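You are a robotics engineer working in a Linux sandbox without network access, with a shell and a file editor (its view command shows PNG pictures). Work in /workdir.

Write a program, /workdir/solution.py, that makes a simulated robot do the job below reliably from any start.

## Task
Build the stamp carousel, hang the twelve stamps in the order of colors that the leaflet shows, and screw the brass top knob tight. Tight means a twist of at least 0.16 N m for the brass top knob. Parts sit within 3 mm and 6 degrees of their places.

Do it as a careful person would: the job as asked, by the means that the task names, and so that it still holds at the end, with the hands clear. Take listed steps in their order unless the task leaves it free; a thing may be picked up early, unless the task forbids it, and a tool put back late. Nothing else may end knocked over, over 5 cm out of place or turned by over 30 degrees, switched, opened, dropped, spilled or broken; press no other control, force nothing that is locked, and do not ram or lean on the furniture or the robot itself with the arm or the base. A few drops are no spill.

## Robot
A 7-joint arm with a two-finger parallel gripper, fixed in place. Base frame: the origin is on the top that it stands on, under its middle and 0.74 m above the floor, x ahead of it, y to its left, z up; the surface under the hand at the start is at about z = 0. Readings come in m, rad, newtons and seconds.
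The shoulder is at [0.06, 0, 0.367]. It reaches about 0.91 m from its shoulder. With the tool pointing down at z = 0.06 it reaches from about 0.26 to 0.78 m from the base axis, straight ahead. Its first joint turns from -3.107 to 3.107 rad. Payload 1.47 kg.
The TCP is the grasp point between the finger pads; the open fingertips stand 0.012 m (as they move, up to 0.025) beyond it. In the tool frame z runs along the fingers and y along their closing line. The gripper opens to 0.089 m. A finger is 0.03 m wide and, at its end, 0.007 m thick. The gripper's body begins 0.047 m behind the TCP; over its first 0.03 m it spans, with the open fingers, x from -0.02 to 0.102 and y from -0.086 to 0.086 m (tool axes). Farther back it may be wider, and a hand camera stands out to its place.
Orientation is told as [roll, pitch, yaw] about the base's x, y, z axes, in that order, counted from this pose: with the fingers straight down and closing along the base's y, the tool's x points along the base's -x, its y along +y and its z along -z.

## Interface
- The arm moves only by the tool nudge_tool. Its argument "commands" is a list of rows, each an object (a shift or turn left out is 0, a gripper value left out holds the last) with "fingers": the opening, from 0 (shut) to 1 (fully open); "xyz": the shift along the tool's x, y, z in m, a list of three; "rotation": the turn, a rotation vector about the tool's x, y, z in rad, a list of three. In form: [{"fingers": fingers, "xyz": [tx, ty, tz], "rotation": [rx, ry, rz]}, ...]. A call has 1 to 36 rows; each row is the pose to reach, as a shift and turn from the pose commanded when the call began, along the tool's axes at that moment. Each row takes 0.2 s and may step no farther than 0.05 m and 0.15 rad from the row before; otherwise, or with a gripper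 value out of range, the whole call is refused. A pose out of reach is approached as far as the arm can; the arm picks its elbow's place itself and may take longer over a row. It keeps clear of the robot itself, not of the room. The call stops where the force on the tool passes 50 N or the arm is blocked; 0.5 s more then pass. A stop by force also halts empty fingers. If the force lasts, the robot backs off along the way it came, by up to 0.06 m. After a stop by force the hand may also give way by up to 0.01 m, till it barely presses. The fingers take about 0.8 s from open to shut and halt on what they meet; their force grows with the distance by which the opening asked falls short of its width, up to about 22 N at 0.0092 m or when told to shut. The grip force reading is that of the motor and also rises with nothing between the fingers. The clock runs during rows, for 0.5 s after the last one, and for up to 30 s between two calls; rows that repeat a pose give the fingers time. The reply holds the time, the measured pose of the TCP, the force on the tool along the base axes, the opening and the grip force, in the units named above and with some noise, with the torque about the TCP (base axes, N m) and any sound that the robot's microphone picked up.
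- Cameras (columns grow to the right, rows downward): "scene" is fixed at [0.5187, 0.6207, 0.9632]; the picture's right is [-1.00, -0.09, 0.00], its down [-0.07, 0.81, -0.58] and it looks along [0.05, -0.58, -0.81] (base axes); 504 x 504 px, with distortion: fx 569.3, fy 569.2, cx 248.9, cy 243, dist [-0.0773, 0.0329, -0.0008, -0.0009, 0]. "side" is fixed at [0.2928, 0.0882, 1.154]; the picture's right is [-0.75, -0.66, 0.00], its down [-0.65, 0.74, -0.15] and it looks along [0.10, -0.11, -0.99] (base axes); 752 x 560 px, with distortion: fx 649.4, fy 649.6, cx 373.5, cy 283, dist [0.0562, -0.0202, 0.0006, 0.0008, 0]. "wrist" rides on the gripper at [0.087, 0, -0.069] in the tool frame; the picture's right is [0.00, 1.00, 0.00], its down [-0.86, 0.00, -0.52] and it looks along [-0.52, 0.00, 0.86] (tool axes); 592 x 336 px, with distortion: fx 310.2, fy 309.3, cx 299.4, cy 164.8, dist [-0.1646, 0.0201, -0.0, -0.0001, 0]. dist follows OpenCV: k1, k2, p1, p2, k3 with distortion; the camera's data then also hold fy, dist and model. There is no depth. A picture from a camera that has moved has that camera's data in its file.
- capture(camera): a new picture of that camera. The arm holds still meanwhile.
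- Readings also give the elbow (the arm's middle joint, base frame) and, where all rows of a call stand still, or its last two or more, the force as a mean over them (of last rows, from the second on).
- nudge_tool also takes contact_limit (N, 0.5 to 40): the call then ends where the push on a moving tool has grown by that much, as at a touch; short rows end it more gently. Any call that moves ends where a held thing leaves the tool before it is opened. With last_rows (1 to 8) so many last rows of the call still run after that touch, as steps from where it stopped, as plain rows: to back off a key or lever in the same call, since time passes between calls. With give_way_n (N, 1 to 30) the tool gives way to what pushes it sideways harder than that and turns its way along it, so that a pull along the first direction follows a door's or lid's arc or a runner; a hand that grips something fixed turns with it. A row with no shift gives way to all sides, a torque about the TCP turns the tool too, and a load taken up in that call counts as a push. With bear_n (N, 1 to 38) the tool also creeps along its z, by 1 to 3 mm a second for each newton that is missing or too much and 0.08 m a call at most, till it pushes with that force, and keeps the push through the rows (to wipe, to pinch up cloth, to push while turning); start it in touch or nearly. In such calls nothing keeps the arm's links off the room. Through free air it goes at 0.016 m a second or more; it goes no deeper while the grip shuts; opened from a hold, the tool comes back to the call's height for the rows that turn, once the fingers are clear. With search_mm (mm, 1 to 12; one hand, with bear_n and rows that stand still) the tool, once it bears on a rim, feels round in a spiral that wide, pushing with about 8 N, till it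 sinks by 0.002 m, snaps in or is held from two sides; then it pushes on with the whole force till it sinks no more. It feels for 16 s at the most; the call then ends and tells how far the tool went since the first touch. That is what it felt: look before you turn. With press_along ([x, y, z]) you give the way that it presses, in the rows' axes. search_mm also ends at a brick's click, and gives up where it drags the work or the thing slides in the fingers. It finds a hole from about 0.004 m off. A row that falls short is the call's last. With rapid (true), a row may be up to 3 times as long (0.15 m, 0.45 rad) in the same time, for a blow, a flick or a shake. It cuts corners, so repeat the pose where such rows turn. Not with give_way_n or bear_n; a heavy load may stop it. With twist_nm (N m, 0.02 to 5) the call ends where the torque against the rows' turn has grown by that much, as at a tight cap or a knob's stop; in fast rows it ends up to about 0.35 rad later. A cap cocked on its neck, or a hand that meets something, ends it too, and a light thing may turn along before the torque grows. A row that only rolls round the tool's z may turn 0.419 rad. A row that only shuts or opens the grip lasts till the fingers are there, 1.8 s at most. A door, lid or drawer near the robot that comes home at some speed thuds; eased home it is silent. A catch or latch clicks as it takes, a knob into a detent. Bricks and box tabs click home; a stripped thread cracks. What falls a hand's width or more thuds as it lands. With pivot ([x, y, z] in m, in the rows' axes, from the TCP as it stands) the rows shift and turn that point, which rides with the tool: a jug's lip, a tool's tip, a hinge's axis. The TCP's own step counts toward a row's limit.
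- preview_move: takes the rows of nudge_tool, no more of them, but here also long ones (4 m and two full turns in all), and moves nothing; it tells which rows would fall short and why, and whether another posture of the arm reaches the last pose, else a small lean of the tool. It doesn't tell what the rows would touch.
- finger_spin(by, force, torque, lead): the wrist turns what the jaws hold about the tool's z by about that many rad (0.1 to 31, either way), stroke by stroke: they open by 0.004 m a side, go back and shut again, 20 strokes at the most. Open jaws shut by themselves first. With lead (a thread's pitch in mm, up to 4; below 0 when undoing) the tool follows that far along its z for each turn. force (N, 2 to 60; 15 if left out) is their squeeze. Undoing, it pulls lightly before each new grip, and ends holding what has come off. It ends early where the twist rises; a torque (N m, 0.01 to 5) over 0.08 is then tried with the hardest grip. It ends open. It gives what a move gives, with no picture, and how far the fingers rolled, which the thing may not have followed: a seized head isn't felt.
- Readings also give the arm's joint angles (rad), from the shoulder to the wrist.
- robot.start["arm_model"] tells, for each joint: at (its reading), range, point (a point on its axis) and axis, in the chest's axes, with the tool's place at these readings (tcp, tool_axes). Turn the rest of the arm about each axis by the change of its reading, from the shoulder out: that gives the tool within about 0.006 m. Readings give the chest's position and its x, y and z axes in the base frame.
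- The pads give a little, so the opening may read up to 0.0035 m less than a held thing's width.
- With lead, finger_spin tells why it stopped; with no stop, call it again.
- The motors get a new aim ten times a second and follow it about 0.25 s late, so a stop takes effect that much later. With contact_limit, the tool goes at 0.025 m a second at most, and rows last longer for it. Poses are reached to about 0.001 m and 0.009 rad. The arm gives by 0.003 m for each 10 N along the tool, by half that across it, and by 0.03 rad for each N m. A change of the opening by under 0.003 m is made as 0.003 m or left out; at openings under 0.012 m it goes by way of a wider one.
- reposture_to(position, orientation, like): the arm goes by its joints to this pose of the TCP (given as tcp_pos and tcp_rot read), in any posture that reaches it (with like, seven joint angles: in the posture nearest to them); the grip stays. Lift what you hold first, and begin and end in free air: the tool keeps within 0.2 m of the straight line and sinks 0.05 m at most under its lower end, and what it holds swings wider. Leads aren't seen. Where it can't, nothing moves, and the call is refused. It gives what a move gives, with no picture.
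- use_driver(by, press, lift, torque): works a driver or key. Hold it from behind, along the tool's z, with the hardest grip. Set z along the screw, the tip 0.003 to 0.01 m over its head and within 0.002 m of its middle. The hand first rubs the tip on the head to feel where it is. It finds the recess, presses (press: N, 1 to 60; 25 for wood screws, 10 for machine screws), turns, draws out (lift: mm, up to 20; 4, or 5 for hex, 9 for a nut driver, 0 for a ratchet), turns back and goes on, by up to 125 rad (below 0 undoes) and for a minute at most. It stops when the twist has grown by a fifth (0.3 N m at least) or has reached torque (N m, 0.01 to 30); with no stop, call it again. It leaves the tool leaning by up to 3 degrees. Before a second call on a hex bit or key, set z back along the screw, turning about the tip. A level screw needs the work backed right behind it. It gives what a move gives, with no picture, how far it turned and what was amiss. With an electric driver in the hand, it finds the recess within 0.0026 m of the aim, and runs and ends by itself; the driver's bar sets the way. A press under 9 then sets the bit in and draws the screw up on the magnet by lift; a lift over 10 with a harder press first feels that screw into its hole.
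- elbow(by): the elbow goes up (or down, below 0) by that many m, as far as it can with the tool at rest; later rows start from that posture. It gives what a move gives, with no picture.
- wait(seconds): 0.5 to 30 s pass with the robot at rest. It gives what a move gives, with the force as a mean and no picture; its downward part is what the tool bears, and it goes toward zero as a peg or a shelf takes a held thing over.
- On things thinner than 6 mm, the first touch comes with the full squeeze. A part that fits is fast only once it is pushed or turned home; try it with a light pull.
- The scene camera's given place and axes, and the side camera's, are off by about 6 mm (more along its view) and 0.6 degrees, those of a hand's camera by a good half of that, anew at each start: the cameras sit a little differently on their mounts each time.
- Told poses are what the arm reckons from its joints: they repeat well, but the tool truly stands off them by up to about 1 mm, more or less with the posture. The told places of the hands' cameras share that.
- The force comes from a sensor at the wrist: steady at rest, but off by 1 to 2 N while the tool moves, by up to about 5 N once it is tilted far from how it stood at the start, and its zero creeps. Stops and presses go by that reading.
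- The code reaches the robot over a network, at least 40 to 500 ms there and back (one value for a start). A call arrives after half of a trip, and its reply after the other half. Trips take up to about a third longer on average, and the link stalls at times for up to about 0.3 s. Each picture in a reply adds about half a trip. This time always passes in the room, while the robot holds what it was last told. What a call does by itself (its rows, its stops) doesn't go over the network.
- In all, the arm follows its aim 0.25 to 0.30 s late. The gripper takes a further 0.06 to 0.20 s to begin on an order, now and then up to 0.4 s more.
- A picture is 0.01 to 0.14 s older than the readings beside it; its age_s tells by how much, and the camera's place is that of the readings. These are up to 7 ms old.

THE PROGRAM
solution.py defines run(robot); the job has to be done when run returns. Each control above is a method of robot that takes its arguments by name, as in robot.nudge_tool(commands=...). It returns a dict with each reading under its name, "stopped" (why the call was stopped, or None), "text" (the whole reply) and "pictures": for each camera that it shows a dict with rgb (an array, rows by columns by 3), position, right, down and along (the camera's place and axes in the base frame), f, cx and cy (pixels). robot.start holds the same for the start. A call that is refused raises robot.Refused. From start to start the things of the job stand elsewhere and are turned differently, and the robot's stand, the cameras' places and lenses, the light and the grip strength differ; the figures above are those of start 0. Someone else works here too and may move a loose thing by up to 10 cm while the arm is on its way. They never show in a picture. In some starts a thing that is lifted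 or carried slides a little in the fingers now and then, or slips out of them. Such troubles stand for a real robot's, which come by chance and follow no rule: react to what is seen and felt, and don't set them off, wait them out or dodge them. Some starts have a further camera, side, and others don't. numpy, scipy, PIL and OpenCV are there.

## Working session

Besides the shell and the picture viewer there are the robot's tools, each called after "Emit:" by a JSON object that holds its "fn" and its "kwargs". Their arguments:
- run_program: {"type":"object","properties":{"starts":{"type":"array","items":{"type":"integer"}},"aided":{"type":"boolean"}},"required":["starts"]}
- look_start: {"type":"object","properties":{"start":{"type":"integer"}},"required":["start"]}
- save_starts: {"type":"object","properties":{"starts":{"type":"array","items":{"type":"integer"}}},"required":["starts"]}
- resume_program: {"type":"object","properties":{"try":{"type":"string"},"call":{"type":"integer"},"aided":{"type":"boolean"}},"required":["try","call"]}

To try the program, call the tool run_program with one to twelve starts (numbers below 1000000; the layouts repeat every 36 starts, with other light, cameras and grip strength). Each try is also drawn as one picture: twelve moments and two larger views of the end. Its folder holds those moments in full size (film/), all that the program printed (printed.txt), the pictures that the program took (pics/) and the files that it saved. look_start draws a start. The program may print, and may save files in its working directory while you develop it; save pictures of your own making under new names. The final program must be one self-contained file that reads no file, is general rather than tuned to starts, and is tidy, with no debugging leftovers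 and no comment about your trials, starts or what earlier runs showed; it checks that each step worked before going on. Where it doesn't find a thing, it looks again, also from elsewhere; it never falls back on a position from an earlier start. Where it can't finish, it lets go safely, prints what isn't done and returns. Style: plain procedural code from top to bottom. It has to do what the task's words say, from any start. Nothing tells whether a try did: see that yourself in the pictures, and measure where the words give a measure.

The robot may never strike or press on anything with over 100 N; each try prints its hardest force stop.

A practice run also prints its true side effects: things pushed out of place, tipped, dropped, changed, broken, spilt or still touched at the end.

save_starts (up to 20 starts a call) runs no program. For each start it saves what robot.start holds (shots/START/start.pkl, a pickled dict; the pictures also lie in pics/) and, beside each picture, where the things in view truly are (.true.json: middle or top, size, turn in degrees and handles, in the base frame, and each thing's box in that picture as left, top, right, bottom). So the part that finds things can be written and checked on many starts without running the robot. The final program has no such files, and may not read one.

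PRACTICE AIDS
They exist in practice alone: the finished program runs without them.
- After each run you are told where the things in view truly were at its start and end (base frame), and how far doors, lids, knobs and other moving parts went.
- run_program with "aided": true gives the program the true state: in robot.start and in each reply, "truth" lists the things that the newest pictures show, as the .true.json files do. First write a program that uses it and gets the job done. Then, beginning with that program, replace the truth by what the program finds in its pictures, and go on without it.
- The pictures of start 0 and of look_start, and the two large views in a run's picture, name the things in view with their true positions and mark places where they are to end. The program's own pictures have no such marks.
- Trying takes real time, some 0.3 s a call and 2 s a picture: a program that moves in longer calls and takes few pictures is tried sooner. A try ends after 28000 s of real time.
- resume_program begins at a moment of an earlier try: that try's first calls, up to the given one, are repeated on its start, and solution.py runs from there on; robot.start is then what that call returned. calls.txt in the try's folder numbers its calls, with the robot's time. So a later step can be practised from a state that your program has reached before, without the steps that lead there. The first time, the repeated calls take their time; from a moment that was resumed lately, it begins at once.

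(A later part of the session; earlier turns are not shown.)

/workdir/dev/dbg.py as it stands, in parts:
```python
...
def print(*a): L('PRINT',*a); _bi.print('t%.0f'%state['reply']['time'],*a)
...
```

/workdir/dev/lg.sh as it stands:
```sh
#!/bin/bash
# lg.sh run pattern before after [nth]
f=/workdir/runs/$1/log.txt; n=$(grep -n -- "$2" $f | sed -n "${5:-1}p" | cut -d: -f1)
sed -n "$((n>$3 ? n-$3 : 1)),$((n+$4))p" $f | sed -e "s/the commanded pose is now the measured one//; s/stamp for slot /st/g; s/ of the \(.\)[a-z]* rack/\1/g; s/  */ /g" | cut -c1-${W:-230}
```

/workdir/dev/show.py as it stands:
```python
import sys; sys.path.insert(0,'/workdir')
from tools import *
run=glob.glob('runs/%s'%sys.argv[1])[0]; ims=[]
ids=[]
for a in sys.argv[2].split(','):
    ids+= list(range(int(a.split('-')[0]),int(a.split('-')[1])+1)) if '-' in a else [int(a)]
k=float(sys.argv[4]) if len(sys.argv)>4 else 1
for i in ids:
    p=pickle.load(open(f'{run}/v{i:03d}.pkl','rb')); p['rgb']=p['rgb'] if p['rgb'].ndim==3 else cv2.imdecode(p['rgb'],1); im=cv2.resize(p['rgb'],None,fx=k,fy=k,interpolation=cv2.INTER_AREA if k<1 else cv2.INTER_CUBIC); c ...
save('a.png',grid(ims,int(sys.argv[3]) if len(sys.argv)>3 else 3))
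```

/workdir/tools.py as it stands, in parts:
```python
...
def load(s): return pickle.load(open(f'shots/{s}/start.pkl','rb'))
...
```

```bash
cd /workdir && diff -r src dev/src_021 && echo same; cat dev/ed.py; cat dev/v.py; cat dev/t15.py | head -40; ls dev
```

```text
same
def sub(f,a,b,n=1):
    f='/workdir/'+f; s=open(f).read(); assert s.count(a)==n,(f,a[:60],s.count(a)); open(f,'w').write(s.replace(a,b))
def cut(f,a,b,new):
    f='/workdir/'+f; s=open(f).read(); i=s.index(a); j=s.index(b,i+1) if b else len(s); open(f,'w').write(s[:i]+new+s[j:])
import sys,pickle,glob; sys.path.insert(0,'/workdir')
import tools as TL
for f in sorted(glob.glob('/workdir/src/*.py')): exec(compile(open(f).read(),f,'exec'))
np.set_printoptions(precision=4,suppress=True,linewidth=200)
R0=np.diag([-1.,1,-1])
def loadv(f):
    p=pickle.load(open(f,'rb'))
    if p['rgb'].ndim<3: p['rgb']=cv2.imdecode(p['rgb'],1)
    return p
def mount_of(s):
    d=TL.load(s); o,A=told_camera(d['pictures']['wrist']); R=Rotation.from_euler('xyz',d['tcp_rot']).as_matrix()@R0
    return dict(p=R.T@(o-d['tcp_pos']),R=R.T@A,slack=10)
def view_of(pic,told,mount,w=None):
    if isinstance(pic,str): pic=loadv(pic)
    v=hand_view(pic,told,mount,pic.get('w',0.0888) if w is None else w); v['pic']=pic; return v
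def views_of(run,ids,mount=None):
    d='/workdir/runs/'+run; out=[]
    for i in ids:
        p=loadv(f'{d}/v{i:03d}.pkl'); out.append(view_of(p,p['told'],mount or p['mount']))
    return out
def overlay(view,things,k=3,others=(),box=None,gain=1.0):
    im=cv2.resize(np.clip(view['rgb']*gain,0,255).astype(np.uint8),None,fx=k,fy=k,interpolation=cv2.INTER_CUBIC)
    e=cv2.morphologyEx(cv2.resize(view['free'].astype(np.uint8),None,fx=k,fy=k,interpolation=cv2.INTER_NEAREST),cv2.MORPH_GRADIENT,np.ones((2,2),np.uint8))>0
    im[e]=(0,255,255)
    allp=[]
    for t in things:
        pts,n=outline(view,t,others); px=project(view,pts); ok=is_free(view,px); px=px[ok]; allp.append(px)
        for u in px: cv2.circle(im,tuple(np.round((u+.5)*k-.5).astype(int)),0 if k<3 else 1,(0,255,0),-1)
    if box=='auto':
        a=np.vstack(allp); 
        if len(a)==0: return im[:10,:10]
        lo=np.maximum(a.min(0)-12,0); hi=a.max(0)+12; box=(*lo.astype(int),*hi.astype(int))
    if box is not None: im=im[box[1]*k:box[3]*k,box[0]*k:box[2]*k]
    return im
XY=np.array([.02,.02,0,0,0,0]); XYA=np.array([.02,.02,0,0,0,.2]); MF=np.array([.003,.003,.004,.006,.006,.006])
KIND={'carousel stand':'stand','large stamp rack':'large rack','small stamp rack':'small rack'}
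def truth_of(views):
    out=[]
    for v in views:
        for t in v['pic'].get('truth') or []:
            if not any(o['name']==t['name'] and np.allclose(o['centre'],t['centre'],atol=3e-3) for o in out): out.append(t)
    return out
def nearest_true(T,p):
    d=[np.linalg.norm((np.array(t['centre'])-p)[:2]) for t in T]; k=int(np.argmin(d)); return T[k]['name'],d[k]
SET=[0,1,2,4,5,8,11,12,13,18,20,34]
def survey_set(s,run='011'):
    p=pickle.load(open(f'runs/{run}_start{s}/v001.pkl','rb')); m=dict(p['mount'])
    vs=[view_of(f'runs/{run}_start{s}/v{i:03d}.pkl',p['told'],m) for i in range(1,12)]
    return vs,truth_of(vs),m
def true_things(T):
    out=[]
    for t in T:
        k=KIND.get(t['name'],'stamp' if t['name'].endswith('stamp') else t['name']); c=t['centre']
        out.append(dict(make_thing(k,[c[0],c[1],0 if k=='stand' else .004]),name=t['name']))
    return out
import os; os.chdir("/workdir"); from v import *
import time
def restore(v):
    p=v['pic']; state.update(things=p['things'],stand=p['stand'],leaflet=p['leaflet'],told=p['told'],mount=p['mount'],p=v['tool_p'],R=v['tool_R'],homes=[],blocked=[])
    for t in p['things']:
        if 'slot' in t: t['rack']=part('large rack' if 'large' in t['name'] else 'small rack')
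if __name__=='__main__':
    vs=views_of('013_start10',(66,67)); restore(vs[0]); t0=time.time()
    f=settle(vs,carousel(),carried(),0.008); print(f['match'],f['p']-state['stand']['p'],time.time()-t0)
    vs=views_of('013_start10',(68,69)); t0=time.time(); state['stand']['p']+=(0.05,0.03,0); arrange()
    found=candidates(vs,carousel(),0.12,0.006,4,np.arange(-np.pi,np.pi,np.pi/24)); fit(vs,found,FLAT_TURNING,reaches=(6,4,3,2,1.5)); print([(f['p'],f['match'],wrap(yaw_of(f)-yaw_of(state['stand']))) for f in found],time.time()-t0)
    v=views_of('013_start0',(62,))[0]; restore(v); rack=part('small rack'); t0=time.time()
    hung=[s for s in things_at('rack') if s['rack'] is rack]; others=[t for t in in_sight() if t is not rack and not any(t is s for s in hung)]+carried()
    f=settle([v],together(rack,hung),others,0.006); print(f['match'],f['p']-rack['p'],yaw_of(f),yaw_of(rack),time.time()-t0)
    v=views_of('013_start1',(20,))[0]; restore(v); s=[t for t in state['things'] if t['kind']=='long sleeve' and not is_upright(t)][0]
    pl=plan_grasp(s,[]); print({k:x for k,x in pl.items() if k!='poses'})
    for lean in (-0.95,-0.85,-0.75,-0.65):
        h=in_tool(s,*grasp_pose(s,-1.23,lean)); p,R=carrying_pose(h,0.022*UP,0); print(lean,lean_of(h),suits(h),p,hand_corners(p,R,hand_blocks(0.02)[:2])[:,2].min(),room(p,R,0.02,SURFACES['stand']), room(*grasp_pose(s,-1.38,lean),0.038,obstacles([s])))
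base.py
cal0.pkl
cal11.pkl
dbg.py
e1.py
e2.py
e20.py
e21.py
e22.py
e3.py
e4.py
e5.py
ed.py
fing.py
heads.npy
held.pkl
ih.py
lf11.pkl
lg.sh
lt.py
margins.py
names.py
p1.py
p2.py
p3.py
p4.py
p5.py
ps.py
seg.py
shape.py
show.py
src_015
src_016
src_018
src_019
src_021
src_prewrap
t1.py
t10.py
t11.py
t12.py
t13.py
t14.py
t15.py
t16.py
t2.py
t20.py
t21.py
t22.py
t23.py
t24.py
t25.py
t26.py
t27.py
t28.py
t29.py
t3.py
t30.py
t31.py
t32.py
t33.py
t34.py
t35.py
t36.py
t37.py
t38.py
t39.py
t4.py
t40.py
t41.py
t42.py
t43.py
t44.py
t45.py
t46.py
t5.py
t6.py
t7.py
t8.py
t9.py
v.py
wrap.py
```

```bash
cd /workdir && grep -l "hardest press" runs/021_*/log.txt runs/020_*/log.txt runs/019_*/log.txt; W=260 bash dev/lg.sh 021_start23 "hardest press" 22 10; python dev/show.py 021_start23 83-88 2
```

```text
runs/021_start23/log.txt
> survey
>> look_round
 [1] nudge2 t1 [0.4445, -0.1265, 0.3598] [-0.0, 0.0, 0.0] F [-0.1, 0.0, -0.1] w 0.0888 q [-1.8, -0.9, 1.1, 2.1, 0.8, 1.5, 2.2]
 [2] nudge1 t3 [0.4446, -0.1265, 0.3599] [0.0, 0.0, 0.0] F [0.0, 0.0, 0.1] w 0.0888 q [-1.8, -0.9, 1.1, 2.1, 0.8, 1.5, 2.2]
>>> restore_posture
 [3] repos0 t5 [0.4278, -0.1237, 0.4262] [0.02, -0.13, -0.0] F [0.3, 0.1, 0.0] w 0.0888 q [-0.7, -0.4, 0.3, 2.2, 0.2, 1.3, 2.6] the wrist leant on something, up to 52 N hardest press of base, trunk or arm so far: 51 N stops so far: 1 stopped: the arm was block
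 [4] nudge36 t13 [0.4996, 0.072, 0.3763] [0.13, -0.07, -1.53] F [0.0, 0.1, 0.1] w 0.0888 q [0.1, -0.2, 0.1, 2.1, -0.1, 1.1, -1.4] the wrist leant on something, up to 47 N hardest press of base, trunk or arm so far: 51 N stops so far: 1
 [5] nudge9 t16 [0.5017, 0.1199, 0.3601] [-0.0, -0.17, -0.52] F [0.1, -0.2, 0.3] w 0.0888 q [0.2, -0.1, 0.1, 2.1, -0.1, 1.0, -2.2] hardest press of base, trunk or arm so far: 51 N stops so far: 1
 [6] picture v001 wrist 
 [7] nudge13 t20 [0.5028, 0.12, 0.3598] [-0.0, -0.16, -2.09] F [0.0, 0.0, 0.1] w 0.0888 q [0.2, 0.0, 0.1, 1.9, -0.1, 1.3, -0.7] hardest press of base, trunk or arm so far: 51 N stops so far: 1
 [8] picture v002 wrist 
 [9] nudge13 t24 [0.5019, 0.1198, 0.3603] [0.01, -0.17, 2.62] F [-0.1, -0.1, -0.2] w 0.0888 q [0.1, 0.0, 0.1, 1.9, 0.1, 1.4, 0.7] hardest press of base, trunk or arm so far: 51 N stops so far: 1
 [10] picture v003 wrist 
 [11] nudge13 t28 [0.5022, 0.1203, 0.3605] [0.0, -0.17, 1.05] F [0.2, 0.0, 0.1] w 0.0888 q [0.1, -0.1, 0.1, 2.1, 0.2, 1.0, 2.2] hardest press of base, trunk or arm so far: 51 N stops so far: 1
 [12] picture v004 wrist 
 [13] nudge8 t47 [0.6628, 0.2154, 0.2118] [-0.0, -0.05, 1.19] F [0.2, -0.3, 0.0] w 0.0888 q [0.2, 0.7, 0.1, 1.4, -0.0, 1.0, 2.3] hardest press of base, trunk or arm so far: 51 N stops so far: 1
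```

View /workdir/view/a.png

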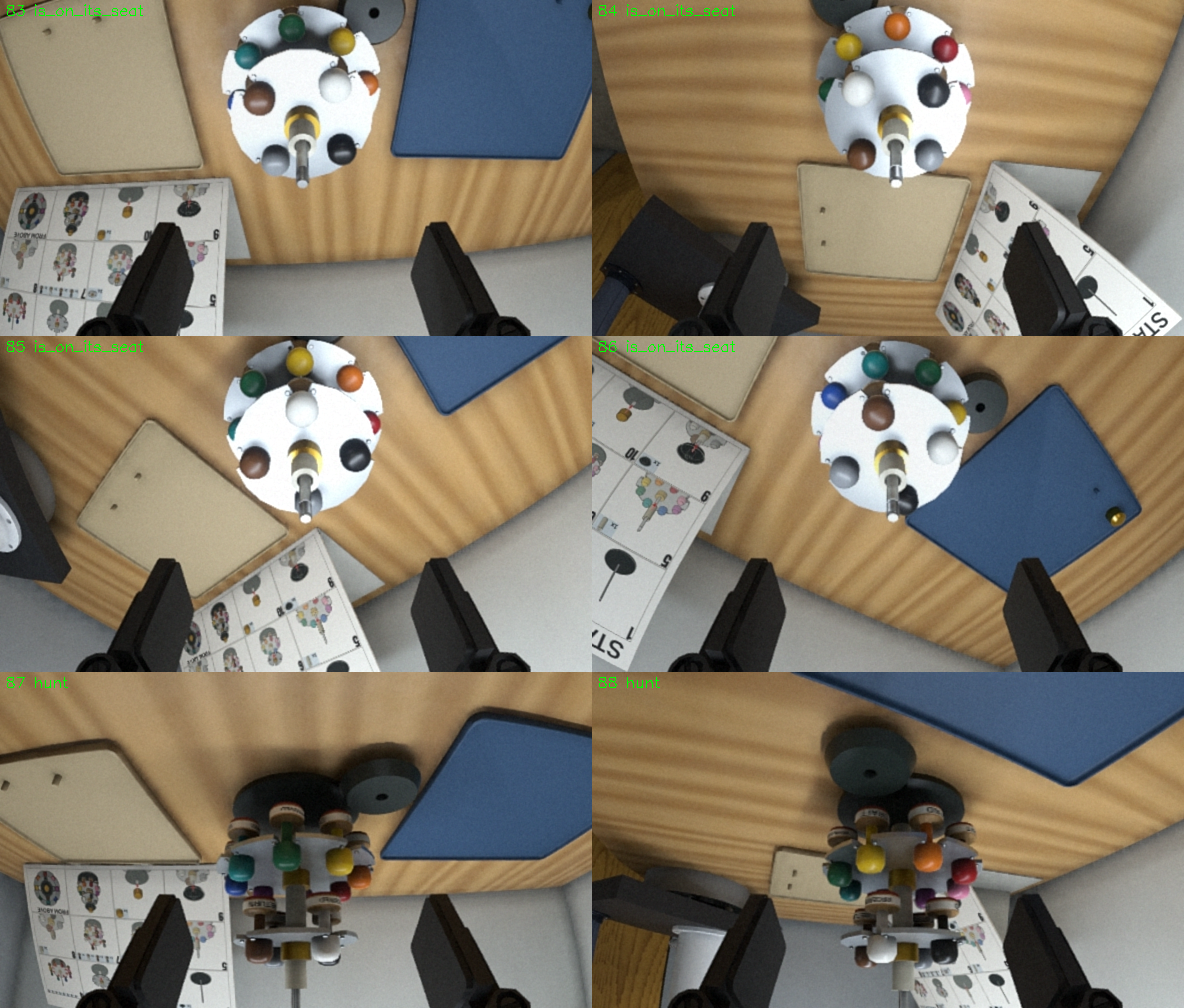

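```bash
cd /workdir && grep -l "leant on" runs/*/log.txt; ls -d runs/*_start{23,59,95}; for r in $(ls -d runs/*_start{23,59}); do echo $r; head -8 $r/log.txt | cut -c1-330; done; head -12 runs/021_start23/calls.txt | cut -c1-300; ls shots | head -50
```

```text
runs/012_start13/log.txt
runs/013_start1/log.txt
runs/013_start10/log.txt
runs/013_start13/log.txt
runs/013_start3/log.txt
runs/013_start4/log.txt
runs/013_start6/log.txt
runs/013_start7/log.txt
runs/015_start1/log.txt
runs/021_start23/log.txt
runs/016_start59
runs/021_start23
runs/016_start59
> survey
>> look_round
   [1] nudge1 t1 [0.4881, -0.0102, 0.3594] [0.0, 0.0, -0.0] F [0.2, 0.4, -0.5] w 0.0888 q [-1.6, 0.8, 1.9, 2.1, -0.7, 1.4, -2.6]
   [2] nudge1 t2 [0.488, -0.0101, 0.3605] [0.0, 0.0, -0.0] F [-0.1, 0.2, -0.2] w 0.0888 q [-1.6, 0.8, 1.9, 2.1, -0.7, 1.4, -2.6]
>>> restore_posture
   [3] repos0 t6 [0.4877, -0.0103, 0.3603] [0.0, 0.0, -0.0] F [-0.1, 0.1, -0.2] w 0.0888 q [0.6, -0.2, -0.6, 2.1, -0.1, 1.2, -3.1]
   [4] nudge6 t8 [0.5023, 0.1212, 0.36] [-0.0, -0.17, -0.52] F [-0.1, -0.5, 0.2] w 0.0888 q [0.7, -0.2, -0.4, 2.1, -0.2, 1.1, -2.2]
   [5] picture v001 wrist 
runs/021_start23
> survey
>> look_round
   [1] nudge2 t1 [0.4445, -0.1265, 0.3598] [-0.0, 0.0, 0.0] F [-0.1, 0.0, -0.1] w 0.0888 q [-1.8, -0.9, 1.1, 2.1, 0.8, 1.5, 2.2]
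   [2] nudge1 t3 [0.4446, -0.1265, 0.3599] [0.0, 0.0, 0.0] F [0.0, 0.0, 0.1] w 0.0888 q [-1.8, -0.9, 1.1, 2.1, 0.8, 1.5, 2.2]
>>> restore_posture
   [3] repos0 t5 [0.4278, -0.1237, 0.4262] [0.02, -0.13, -0.0] F [0.3, 0.1, 0.0] w 0.0888 q [-0.7, -0.4, 0.3, 2.2, 0.2, 1.3, 2.6] the wrist leant on something, up to 52 N hardest press of base, trunk or arm so far: 51 N stops so far: 1 stopped: the arm was blocked (hand on something outside); the commanded pose is now the measur
   [4] nudge36 t13 [0.4996, 0.072, 0.3763] [0.13, -0.07, -1.53] F [0.0, 0.1, 0.1] w 0.0888 q [0.1, -0.2, 0.1, 2.1, -0.1, 1.1, -1.4] the wrist leant on something, up to 47 N hardest press of base, trunk or arm so far: 51 N stops so far: 1
   [5] nudge9 t16 [0.5017, 0.1199, 0.3601] [-0.0, -0.17, -0.52] F [0.1, -0.2, 0.3] w 0.0888 q [0.2, -0.1, 0.1, 2.1, -0.1, 1.0, -2.2] hardest press of base, trunk or arm so far: 51 N stops so far: 1
1 1.2 s nudge_tool
2 2.8 s nudge_tool
3 5.1 s reposture_to
4 13.1 s nudge_tool
5 15.8 s nudge_tool
6 16.1 s capture
7 19.7 s nudge_tool
8 20.0 s capture
9 23.6 s nudge_tool
10 24.0 s capture
11 27.6 s nudge_tool
12 27.9 s capture
0
1
10
11
12
13
14
15
16
17
18
19
2
20
21
22
23
24
25
26
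27
28
29
3
30
31
32
33
34
35
36
37
4
5
6
7
72
73
8
9ls: cannot access 'runs/*_start95': No such file or directory
```

Emit:
{"fn": "look_start", "kwargs": {"start": 23}}

```text
time: 0.0
tcp_pos: [0.4449, -0.1263, 0.3023]
tcp_rot: [0.0, 0.002, 0.003]
contact_force: [0.0, 0.0, 0.0]
moment: [0.0, 0.0, 0.0]
gripper_width: 0.0888
gripper_force: 0.1
joint angles: [-1.852, -0.908, 1.236, 2.243, 0.857, 1.389, 2.136]
elbow: [0.1689, 0.1979, 0.5612]
chest position: [-0.0002, 0.0001, 0.3672]
chest axes: [[1.0, 0.0, 0.0], [0.0, 1.0, 0.0], [0.0, 0.0, 1.0]]
pictures: runs/022_start23/pics/000_scene.png, runs/022_start23/pics/000_wrist.png, runs/022_start23/pics/000_side.png
```

View /workdir/runs/022_start23/pics/000_scene.png

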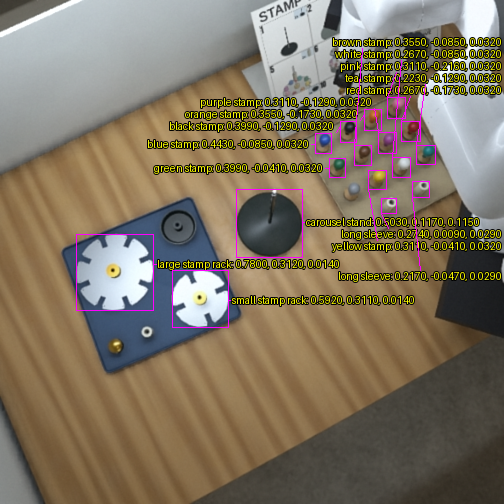

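View /workdir/runs/022_start23/pics/000_side.png

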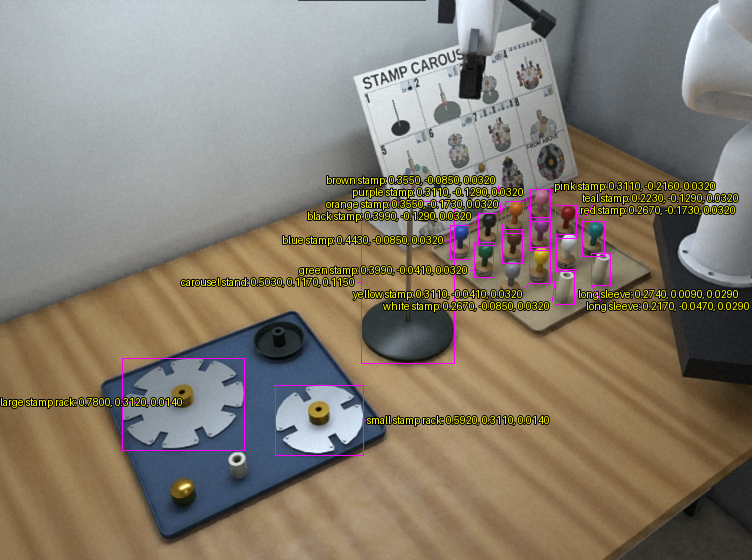

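```bash
cd /workdir && grep -h "leant on" runs/*/log.txt | cut -c1-260; python - <<'E'
import pickle,numpy as np
np.set_printoptions(precision=3,suppress=True,linewidth=200)
import glob
for s in sorted(int(x.split('/')[1]) for x in glob.glob('shots/*')):
    d=pickle.load(open(f'shots/{s}/start.pkl','rb'))
    print(s,np.array(d['tcp_pos']),np.array(d['joint angles']),np.array(d['elbow']))
print(d['arm_model'])
E
```

```text
   [11] nudge31 t25 [0.4395, -0.2652, 0.4002] [-0.11, 0.0, 1.4] F [0.2, 0.0, 0.1] w 0.0888 q [-0.9, -0.1, 0.2, 2.0, 0.1, 1.2, 1.1] the wrist leant on something, up to 34 N stops so far: 1 stopped in row 11: the arm was blocked; the commanded pose is now the me
   [48] nudge16 t139 [0.5319, -0.1836, 0.0647] [0.01, 0.84, -1.38] F [-0.5, 1.1, 0.1] w 0.0383 q [-0.8, 1.0, 0.3, 1.4, 0.3, 1.4, -2.5] the forearm leant on something, up to 30 N stops so far: 1 stopped in row 8: the arm was blocked (forearm on something outsid
   [49] nudge1 t140 [0.5321, -0.1873, 0.066] [0.01, 0.84, -1.37] F [-0.5, 0.4, -0.2] w 0.0383 q [-0.8, 1.0, 0.3, 1.4, 0.3, 1.4, -2.5] the forearm leant on something, up to 6 N stops so far: 1
   [50] nudge2 t141 [0.54, -0.2305, 0.1052] [0.01, 0.84, -1.37] F [-0.7, 0.5, 0.1] w 0.0383 q [-0.8, 1.1, 0.3, 1.2, 0.3, 1.6, -2.5] the forearm leant on something, up to 5 N stops so far: 1
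   [294] nudge17 t680 [0.5718, 0.0546, 0.4219] [0.0, -0.05, -2.87] F [-0.9, -0.4, 0.1] w 0.0888 q [0.5, 0.2, -0.4, 1.6, 0.1, 1.5, -0.2] the wrist leant on something, up to 31 N stops so far: 1 stopped in row 17: the arm was blocked; the commanded pose is now t
   [302] nudge5 t848 [0.6503, 0.0632, 0.4046] [0.0, -0.06, -3.12] F [-0.3, 0.6, -1.5] w 0.0177 q [0.4, 0.5, -0.4, 1.1, 0.2, 1.6, -0.0] the wrist leant on something, up to 74 N hardest press of base, trunk or arm so far: 35 N stops so far: 1 stopped in row 5: t
   [303] nudge16 t852 [0.5417, 0.0585, 0.2935] [-0.0, 0.0, -1.28] F [0.1, 0.6, -1.1] w 0.0177 q [0.3, 0.1, -0.2, 2.0, 0.0, 1.0, -1.8] the wrist leant on something, up to 5 N hardest press of base, trunk or arm so far: 35 N stops so far: 1
   [323] nudge12 t894 [0.6532, 0.0684, 0.4214] [0.0, -0.05, -3.09] F [0.5, 0.4, -1.0] w 0.0171 q [0.4, 0.5, -0.4, 1.1, 0.2, 1.6, -0.0] the wrist leant on something, up to 19 N hardest press of base, trunk or arm so far: 35 N stops so far: 2 stopped in row 3: t
   [324] nudge16 t898 [0.5407, 0.0588, 0.2936] [-0.0, 0.0, -1.28] F [0.4, 0.6, -0.9] w 0.0171 q [0.3, 0.1, -0.2, 2.0, 0.0, 1.0, -1.8] the wrist leant on something, up to 4 N hardest press of base, trunk or arm so far: 35 N stops so far: 2
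   [344] nudge12 t940 [0.6512, 0.0714, 0.4214] [-0.01, -0.05, -3.13] F [0.6, 0.4, -0.9] w 0.0171 q [0.3, 0.5, -0.4, 1.1, 0.2, 1.6, 0.0] the wrist leant on something, up to 23 N hardest press of base, trunk or arm so far: 35 N stops so far: 3 stopped in row 4: 
   [345] nudge16 t945 [0.5412, 0.058, 0.2936] [-0.0, 0.0, -1.28] F [0.5, 0.2, -0.7] w 0.0171 q [0.3, 0.1, -0.2, 2.0, 0.0, 1.0, -1.8] the wrist leant on something, up to 6 N hardest press of base, trunk or arm so far: 35 N stops so far: 3
   [365] nudge12 t987 [0.6504, 0.0679, 0.4224] [-0.0, -0.05, -3.14] F [0.3, 0.2, -1.0] w 0.0171 q [0.3, 0.5, -0.4, 1.1, 0.2, 1.6, 0.0] the wrist leant on something, up to 22 N hardest press of base, trunk or arm so far: 35 N stops so far: 4 stopped in row 4: t
   [366] nudge16 t992 [0.5405, 0.0588, 0.2925] [0.0, 0.0, -1.28] F [0.2, 0.4, -0.7] w 0.0171 q [0.3, 0.1, -0.2, 2.0, 0.0, 1.0, -1.8] the wrist leant on something, up to 9 N hardest press of base, trunk or arm so far: 35 N stops so far: 4
   [386] nudge12 t1033 [0.6514, 0.0726, 0.4214] [-0.01, -0.06, -3.09] F [0.5, 0.4, -1.2] w 0.0171 q [0.3, 0.5, -0.4, 1.0, 0.2, 1.6, -0.0] the wrist leant on something, up to 22 N hardest press of base, trunk or arm so far: 35 N stops so far: 5 stopped in row 3
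   [387] nudge16 t1038 [0.5412, 0.0583, 0.2931] [0.0, 0.0, -1.28] F [0.5, 0.6, -0.9] w 0.0171 q [0.3, 0.1, -0.2, 2.0, 0.0, 1.0, -1.8] the wrist leant on something, up to 4 N hardest press of base, trunk or arm so far: 35 N stops so far: 5
   [407] nudge12 t1080 [0.6535, 0.0719, 0.4217] [-0.0, -0.05, -3.06] F [0.3, 0.8, -0.9] w 0.0171 q [0.3, 0.5, -0.3, 1.0, 0.2, 1.6, -0.0] the wrist leant on something, up to 16 N hardest press of base, trunk or arm so far: 35 N stops so far: 6 stopped in row 3:
   [67] nudge5 t176 [0.6085, 0.0163, 0.4032] [-0.0, -0.05, 3.02] F [0.2, 0.0, -2.2] w 0.028 q [0.1, 0.3, -0.1, 1.4, 0.0, 1.5, 0.1] the wrist leant on something, up to 37 N stops so far: 2, the hardest at 50 N stopped in row 5: the arm was blocked; the commande
   [78] nudge5 t193 [0.6116, 0.0206, 0.4038] [0.0, -0.06, 3.07] F [0.0, 0.1, -2.4] w 0.028 q [0.1, 0.3, -0.1, 1.4, 0.0, 1.5, 0.1] the wrist leant on something, up to 50 N stops so far: 3, the hardest at 50 N stopped in row 5: the arm was blocked; the commanded
   [89] nudge5 t210 [0.6122, 0.0258, 0.4045] [0.0, -0.07, 3.11] F [-0.2, -0.2, -2.3] w 0.028 q [0.2, 0.3, -0.2, 1.4, 0.1, 1.5, 0.0] the wrist leant on something, up to 55 N stops so far: 4, the hardest at 50 N stopped in row 5: the arm was blocked; the command
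   [100] nudge5 t228 [0.609, 0.0151, 0.4024] [-0.0, -0.06, 3.0] F [0.0, 0.0, -2.1] w 0.028 q [0.2, 0.3, -0.2, 1.4, 0.1, 1.5, 0.1] the wrist leant on something, up to 19 N stops so far: 5, the hardest at 50 N stopped in row 5: the arm was blocked; the commanded
   [111] nudge5 t246 [0.6086, 0.015, 0.4025] [-0.0, -0.06, 3.01] F [0.2, 0.0, -2.9] w 0.028 q [0.2, 0.3, -0.2, 1.4, 0.1, 1.5, 0.1] the wrist leant on something, up to 4 N stops so far: 6, the hardest at 50 N stopped in row 5: the force on the tool passed its l
   [57] nudge3 t200 [0.444, -0.4644, 0.3947] [0.0, -0.06, 1.99] F [0.1, -0.5, -2.7] w 0.0275 q [-0.7, 0.5, -0.2, 1.1, 0.1, 1.6, 0.2] the forearm leant on something, up to 25 N stops so far: 1 stopped in row 3: the arm was blocked; the commanded pose is now the
   [68] nudge3 t216 [0.4458, -0.4645, 0.3947] [-0.0, -0.06, 1.99] F [0.0, -0.5, -2.9] w 0.0275 q [-0.7, 0.6, -0.4, 1.1, 0.2, 1.6, 0.2] the forearm leant on something, up to 12 N stops so far: 2 stopped in row 3: the arm was blocked; the commanded pose is now t
   [69] nudge18 t220 [0.4063, -0.3611, 0.2937] [0.0, -0.63, -2.23] F [0.1, -0.2, -2.7] w 0.0275 q [-0.4, 0.2, -0.2, 2.0, -0.7, 1.1, -1.1] the forearm leant on something, up to 10 N stops so far: 2
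   [79] nudge3 t233 [0.4448, -0.4633, 0.3951] [0.0, -0.06, 1.99] F [-0.1, -1.3, -2.2] w 0.0275 q [-0.6, 0.6, -0.5, 1.1, 0.3, 1.6, 0.1] the forearm leant on something, up to 85 N stops so far: 3 stopped in row 3: the arm was blocked; the commanded pose is now t
   [80] nudge18 t237 [0.4063, -0.3612, 0.2925] [-0.0, -0.63, -2.22] F [0.1, -0.3, -2.7] w 0.0275 q [-0.3, 0.2, -0.3, 2.0, -0.7, 1.1, -1.1] the forearm leant on something, up to 12 N stops so far: 3
   [90] nudge3 t250 [0.4459, -0.4644, 0.3959] [-0.0, -0.07, 2.01] F [-0.1, -0.2, -2.9] w 0.0275 q [-0.6, 0.6, -0.5, 1.1, 0.3, 1.6, 0.1] the forearm leant on something, up to 44 N stops so far: 4 stopped in row 3: the arm was blocked; the commanded pose is now 
   [91] nudge18 t254 [0.4063, -0.3615, 0.2925] [0.0, -0.63, -2.23] F [0.2, -0.6, -3.1] w 0.0275 q [-0.2, 0.2, -0.4, 2.0, -0.6, 1.1, -1.2] the forearm leant on something, up to 13 N stops so far: 4
   [101] nudge3 t267 [0.4494, -0.4629, 0.3951] [-0.0, -0.08, 2.02] F [0.3, -0.9, -2.7] w 0.0275 q [-0.5, 0.6, -0.6, 1.0, 0.4, 1.6, 0.1] the forearm leant on something, up to 81 N stops so far: 5 stopped in row 3: the arm was blocked; the commanded pose is now 
   [102] nudge18 t271 [0.4052, -0.3621, 0.2928] [-0.0, -0.63, -2.23] F [0.0, -0.3, -3.0] w 0.0275 q [-0.1, 0.2, -0.5, 2.0, -0.6, 1.1, -1.2] the forearm leant on something, up to 9 N stops so far: 5
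   [112] nudge1 t283 [0.4404, -0.4613, 0.3965] [0.0, -0.06, 1.96] F [-0.3, -0.4, -3.1] w 0.0275 q [-0.4, 0.6, -0.7, 1.1, 0.4, 1.6, 0.1] the wrist leant on something, up to 13 N stops so far: 6, the hardest at 50 N stopped in row 1: the force on the tool passed
   [113] repos0 t285 [0.4413, -0.4603, 0.3938] [-0.0, -0.07, 1.96] F [-0.2, -0.8, -3.1] w 0.0275 q [-0.9, 0.5, 0.0, 1.1, 0.0, 1.6, 0.3] the forearm leant on something, up to 21 N stops so far: 6, the hardest at 50 N
   [114] nudge3 t286 [0.4405, -0.4599, 0.3931] [0.0, -0.08, 1.96] F [-0.1, -0.6, -3.0] w 0.0275 q [-0.9, 0.5, 0.0, 1.1, 0.0, 1.6, 0.3] the forearm leant on something, up to 42 N hardest press of base, trunk or arm so far: 33 N stops so far: 7, the hardest at 5
   [279] nudge12 t648 [0.5611, 0.0525, 0.4219] [-0.0, -0.05, 2.73] F [-0.2, -0.7, 0.6] w 0.0888 q [0.2, 0.1, -0.1, 1.6, 0.0, 1.4, 0.5] the wrist leant on something, up to 24 N stops so far: 1 stopped in row 8: the arm was blocked (hand on something outside); t
   [54] nudge5 t168 [0.5744, -0.0724, 0.3964] [-0.0, -0.06, 2.79] F [0.5, -0.2, -3.0] w 0.0281 q [-0.1, 0.2, -0.1, 1.6, 0.0, 1.4, 0.2] the forearm leant on something, up to 36 N stops so far: 1 stopped in row 4: the arm was blocked; the commanded pose is now t
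   [55] nudge18 t173 [0.4753, -0.0306, 0.2936] [0.0, -0.63, -1.5] F [0.4, -0.6, -2.4] w 0.0281 q [0.1, -0.1, 0.1, 2.3, -0.7, 1.1, -1.0] the forearm leant on something, up to 4 N stops so far: 1
   [65] nudge5 t188 [0.5741, -0.0724, 0.3965] [-0.0, -0.07, 2.79] F [0.2, -0.1, -3.1] w 0.0281 q [-0.0, 0.2, -0.2, 1.6, 0.0, 1.4, 0.2] the wrist leant on something, up to 16 N stops so far: 2 stopped in row 4: the arm was blocked; the commanded pose is now the
   [66] nudge18 t192 [0.475, -0.0309, 0.2926] [0.01, -0.63, -1.5] F [0.1, -0.5, -2.6] w 0.0281 q [0.2, -0.1, 0.0, 2.3, -0.7, 1.1, -1.0] the forearm leant on something, up to 6 N stops so far: 2
   [76] nudge5 t207 [0.5741, -0.0733, 0.396] [0.0, -0.07, 2.79] F [0.4, -0.3, -2.8] w 0.0281 q [0.0, 0.2, -0.2, 1.6, 0.1, 1.4, 0.2] the wrist leant on something, up to 15 N stops so far: 3 stopped in row 4: the arm was blocked (forearm on something outside); t
   [77] nudge18 t211 [0.4744, -0.0307, 0.2928] [0.01, -0.62, -1.5] F [0.0, -0.6, -2.6] w 0.0281 q [0.2, -0.1, -0.0, 2.3, -0.7, 1.1, -1.0] the forearm leant on something, up to 10 N stops so far: 3
   [87] nudge5 t226 [0.574, -0.0736, 0.3971] [0.0, -0.06, 2.79] F [0.0, -0.5, -2.8] w 0.0281 q [0.1, 0.2, -0.3, 1.6, 0.1, 1.4, 0.2] the wrist leant on something, up to 50 N stops so far: 4 stopped in row 4: the arm was blocked; the commanded pose is now the me
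   [88] nudge18 t231 [0.475, -0.0305, 0.2922] [0.0, -0.62, -1.5] F [-0.1, -0.8, -2.1] w 0.0281 q [0.3, -0.1, -0.1, 2.3, -0.7, 1.1, -1.0] the wrist leant on something, up to 9 N stops so far: 4
   [98] nudge5 t247 [0.576, -0.0694, 0.3961] [0.0, -0.08, 2.82] F [0.2, 0.2, -3.1] w 0.0281 q [0.1, 0.2, -0.3, 1.6, 0.1, 1.4, 0.1] the forearm leant on something, up to 35 N stops so far: 5 stopped in row 4: the arm was blocked; the commanded pose is now the m
   [99] nudge18 t252 [0.4743, -0.0328, 0.2919] [0.0, -0.63, -1.5] F [-0.3, -0.8, -2.4] w 0.0281 q [0.3, -0.1, -0.1, 2.3, -0.7, 1.1, -1.0] the forearm leant on something, up to 6 N stops so far: 5
   [109] nudge5 t267 [0.5746, -0.0721, 0.3969] [0.0, -0.06, 2.81] F [0.3, -0.2, -3.4] w 0.0281 q [0.1, 0.2, -0.3, 1.6, 0.1, 1.4, 0.1] the wrist leant on something, up to 21 N stops so far: 6 stopped in row 4: the arm was blocked; the commanded pose is now the 
   [200] nudge26 t452 [0.169, -0.1862, 0.2347] [0.0, -0.1, 2.31] F [0.1, -0.4, 0.3] w 0.0887 q [0.1, -1.4, -1.0, 2.8, -0.9, 1.6, 0.7] the upper arm leant on something, up to 66 N hardest press of base, trunk or arm so far: 64 N stops so far: 1 stopped in row 2
   [286] nudge26 t581 [0.167, -0.1878, 0.2342] [-0.0, -0.11, 2.3] F [0.2, -0.8, 0.7] w 0.0887 q [0.1, -1.4, -1.0, 2.8, -0.9, 1.6, 0.7] the upper arm leant on something, up to 81 N hardest press of base, trunk or arm so far: 79 N stops so far: 2 stopped in row 
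   [372] nudge26 t712 [0.1687, -0.1866, 0.2336] [0.0, -0.11, 2.31] F [0.2, -0.6, 0.1] w 0.0887 q [0.1, -1.4, -1.0, 2.8, -0.9, 1.6, 0.7] the upper arm leant on something, up to 86 N hardest press of base, trunk or arm so far: 84 N stops so far: 3 stopped in row
   [458] nudge26 t838 [0.1695, -0.1871, 0.2334] [-0.0, -0.1, 2.3] F [0.2, -0.4, 0.5] w 0.0887 q [0.1, -1.4, -1.0, 2.8, -0.9, 1.6, 0.7] the upper arm leant on something, up to 88 N hardest press of base, trunk or arm so far: 87 N stops so far: 4 stopped in row 
   [544] nudge26 t967 [0.1703, -0.1862, 0.235] [0.0, -0.1, 2.32] F [-0.3, -1.0, 1.0] w 0.0887 q [0.1, -1.4, -1.0, 2.8, -0.9, 1.6, 0.7] the upper arm leant on something, up to 83 N hardest press of base, trunk or arm so far: 87 N stops so far: 5 stopped in row 
   [3] repos0 t5 [0.4278, -0.1237, 0.4262] [0.02, -0.13, -0.0] F [0.3, 0.1, 0.0] w 0.0888 q [-0.7, -0.4, 0.3, 2.2, 0.2, 1.3, 2.6] the wrist leant on something, up to 52 N hardest press of base, trunk or arm so far: 51 N stops so far: 1 stopped: the arm was blo
   [4] nudge36 t13 [0.4996, 0.072, 0.3763] [0.13, -0.07, -1.53] F [0.0, 0.1, 0.1] w 0.0888 q [0.1, -0.2, 0.1, 2.1, -0.1, 1.1, -1.4] the wrist leant on something, up to 47 N hardest press of base, trunk or arm so far: 51 N stops so far: 1
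0 [0.326 0.212 0.249] [ 0.845 -0.333 -0.171  2.613 -0.075  0.859 -2.412] [ 0.035 -0.041  0.661]
1 [ 0.333 -0.219  0.248] [-0.838 -0.298  0.162  2.585  0.065  0.852  2.416] [0.042 0.033 0.662]
2 [ 0.023 -0.5    0.249] [-1.552  0.194 -0.098  2.04   0.024  0.909  1.48 ] [ 0.057 -0.108  0.645]
3 [ 0.249 -0.269  0.33 ] [-1.07  -0.487  0.099  2.491  0.051  1.136  2.138] [0.021 0.082 0.65 ]
4 [ 0.356 -0.326  0.288] [-0.867 -0.051  0.033  2.215  0.002  0.976  2.306] [ 0.086 -0.028  0.662]
5 [0.389 0.251 0.354] [ 0.684 -0.204 -0.028  2.18  -0.007  1.164 -2.482] [ 0.055 -0.006  0.665]
6 [ 0.352 -0.207  0.322] [-0.911 -0.386  0.267  2.423  0.113  1.096  2.429] [0.032 0.059 0.658]
7 [0.446 0.272 0.25 ] [ 0.25   0.11   0.372  2.15  -0.051  0.892 -2.489] [0.134 0.038 0.653]
8 [0.435 0.31  0.331] [ 0.571  0.054  0.124  1.965 -0.007  1.122 -2.443] [0.114 0.042 0.657]
9 [0.467 0.258 0.254] [ 0.136  0.14   0.442  2.108 -0.075  0.908 -2.522] [0.144 0.034 0.651]
10 [0.476 0.241 0.297] [ 0.204  0.072  0.328  2.049 -0.028  1.023 -2.595] [0.126 0.031 0.656]
11 [0.474 0.245 0.317] [ 0.262  0.051  0.278  2.012 -0.016  1.08  -2.595] [0.12  0.031 0.657]
12 [0.053 0.376 0.252] [ 1.485 -0.211  0.103  2.492  0.028  0.859 -1.573] [ 0.054 -0.01   0.664]
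13 [0.428 0.32  0.33 ] [ 0.592  0.058  0.127  1.965 -0.009  1.119 -2.419] [0.114 0.044 0.657]
14 [0.457 0.075 0.275] [ 1.538 -0.536 -1.243  2.332 -0.579  1.077 -2.494] [ 0.105 -0.137  0.628]
15 [0.488 0.216 0.255] [ 0.059  0.127  0.421  2.117 -0.066  0.909 -2.625] [0.143 0.026 0.652]
16 [ 0.297 -0.218  0.313] [-0.841 -0.497  0.089  2.548  0.047  1.089  2.356] [0.001 0.073 0.649]
17 [ 0.453 -0.001  0.314] [-1.639  0.955  1.969  2.26  -0.857  1.445 -2.44 ] [ 0.093 -0.23   0.553]
18 [0.391 0.016 0.352] [ 0.953 -0.691 -0.728  2.409 -0.454  1.314 -2.667] [-0.002 -0.148  0.618]
19 [ 0.256 -0.279  0.318] [-1.073 -0.433  0.105  2.485  0.051  1.087  2.14 ] [0.029 0.069 0.655]
20 [ 0.375 -0.264  0.301] [-0.826 -0.166  0.124  2.297  0.024  1.011  2.424] [0.067 0.002 0.665]
21 [ 0.241 -0.29   0.255] [-1.115 -0.339  0.103  2.602  0.044  0.874  2.096] [0.044 0.045 0.661]
22 [ 0.056 -0.423  0.339] [-1.653 -0.162  0.068  2.183  0.012  1.121  1.55 ] [ 0.063 -0.004  0.665]
23 [ 0.445 -0.126  0.302] [-1.852 -0.908  1.236  2.243  0.857  1.389  2.136] [0.169 0.198 0.561]
24 [ 0.425 -0.104  0.309] [-0.766 -0.312  0.457  2.382  0.157  1.047  2.735] [0.043 0.048 0.66 ]
25 [ 0.46  -0.053  0.303] [-1.656 -0.906  1.229  2.248  0.852  1.388  2.325] [0.128 0.215 0.562]
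26 [ 0.492 -0.208  0.278] [-0.405  0.086 -0.044  2.089  0.005  0.967  2.69 ] [ 0.13  -0.033  0.655]
27 [0.247 0.262 0.294] [ 0.831 -0.476  0.113  2.587  0.061  1.03  -2.241] [-0.004 -0.061  0.651]
28 [0.452 0.101 0.349] [ 1.644 -0.698 -1.122  2.178 -0.634  1.361 -2.354] [ 0.12  -0.167  0.606]
29 [0.448 0.144 0.348] [ 1.7   -0.574 -1.131  2.162 -0.538  1.292 -2.339] [ 0.125 -0.133  0.625]
30 [ 0.282 -0.344  0.298] [-1.093 -0.166  0.089  2.307  0.017  1.     2.128] [ 0.066 -0.001  0.665]
31 [0.46  0.049 0.302] [ 1.504 -0.654 -1.203  2.279 -0.649  1.213 -2.494] [ 0.098 -0.166  0.611]
32 [ 0.401 -0.139  0.346] [-0.492 -0.354  0.094  2.339  0.035  1.157  2.726] [0.016 0.029 0.66 ]
33 [0.451 0.104 0.272] [ 1.588 -0.485 -1.237  2.34  -0.536  1.04  -2.459] [ 0.112 -0.121  0.634]
34 [0.394 0.311 0.281] [ 0.632  0.009  0.119  2.169 -0.002  0.963 -2.391] [0.101 0.037 0.66 ]
35 [0.46  0.04  0.262] [ 1.511 -0.602 -1.302  2.349 -0.667  1.08  -2.524] [ 0.101 -0.157  0.616]
36 [ 0.393 -0.266  0.313] [-0.787 -0.127  0.106  2.222  0.017  1.047  2.454] [ 0.074 -0.006  0.664]
37 [ 0.457 -0.071  0.353] [-1.695 -0.876  1.133  2.15   0.771  1.494  2.311] [0.133 0.203 0.572]
72 [ 0.289 -0.233  0.25 ] [-0.897 -0.386  0.103  2.656  0.051  0.871  2.307] [0.026 0.052 0.658]
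73 [ 0.464 -0.189  0.277] [-0.48  -0.021  0.042  2.217  0.002  0.946  2.704] [ 0.102 -0.019  0.661]
{'at': [-0.48031, -0.02077, 0.04259, 2.21657, 0.00105, 0.94614, 2.70299], 'range': [[-3.05433, 3.05433], [-2.02458, 2.05949], [-3.05433, 3.05433], [-0.05236, 3.15905], [-3.05433, 3.05433], [-1.65806, 3.10669], [-3.05433, 3.05433]], 'point': [[0.06, 0.0, 0.0], [0.06, 0.0, 0.0], [0.0546, 0.0028, 0.293], [0.1022, -0.0195, 0.2941], [0.3947, -0.1566, 0.1565], [0.3947, -0.1566, 0.1565], [0.4635, -0.1888, 0.0595]], 'axis': [[0.0, 0.0, 1.0], [0.4621, 0.8868, 0.0], [-0.0184, 0.0096, 0.9998], [0.424, 0.9057, -0.0009], [0.7342, -0.3443, -0.5851], [0.4246, 0.9054, 0.0], [-0.0003, 0.0001, -1.0]], 'slides': [False, False, False, False, False, False, False], 'tcp': [0.4635, -0.1888, -0.0903], 'tool_axes': [[-1.0, -0.0002, 0.0003], [-0.0002, 1.0, 0.0001], [-0.0003, 0.0001, -1.0]]}
```

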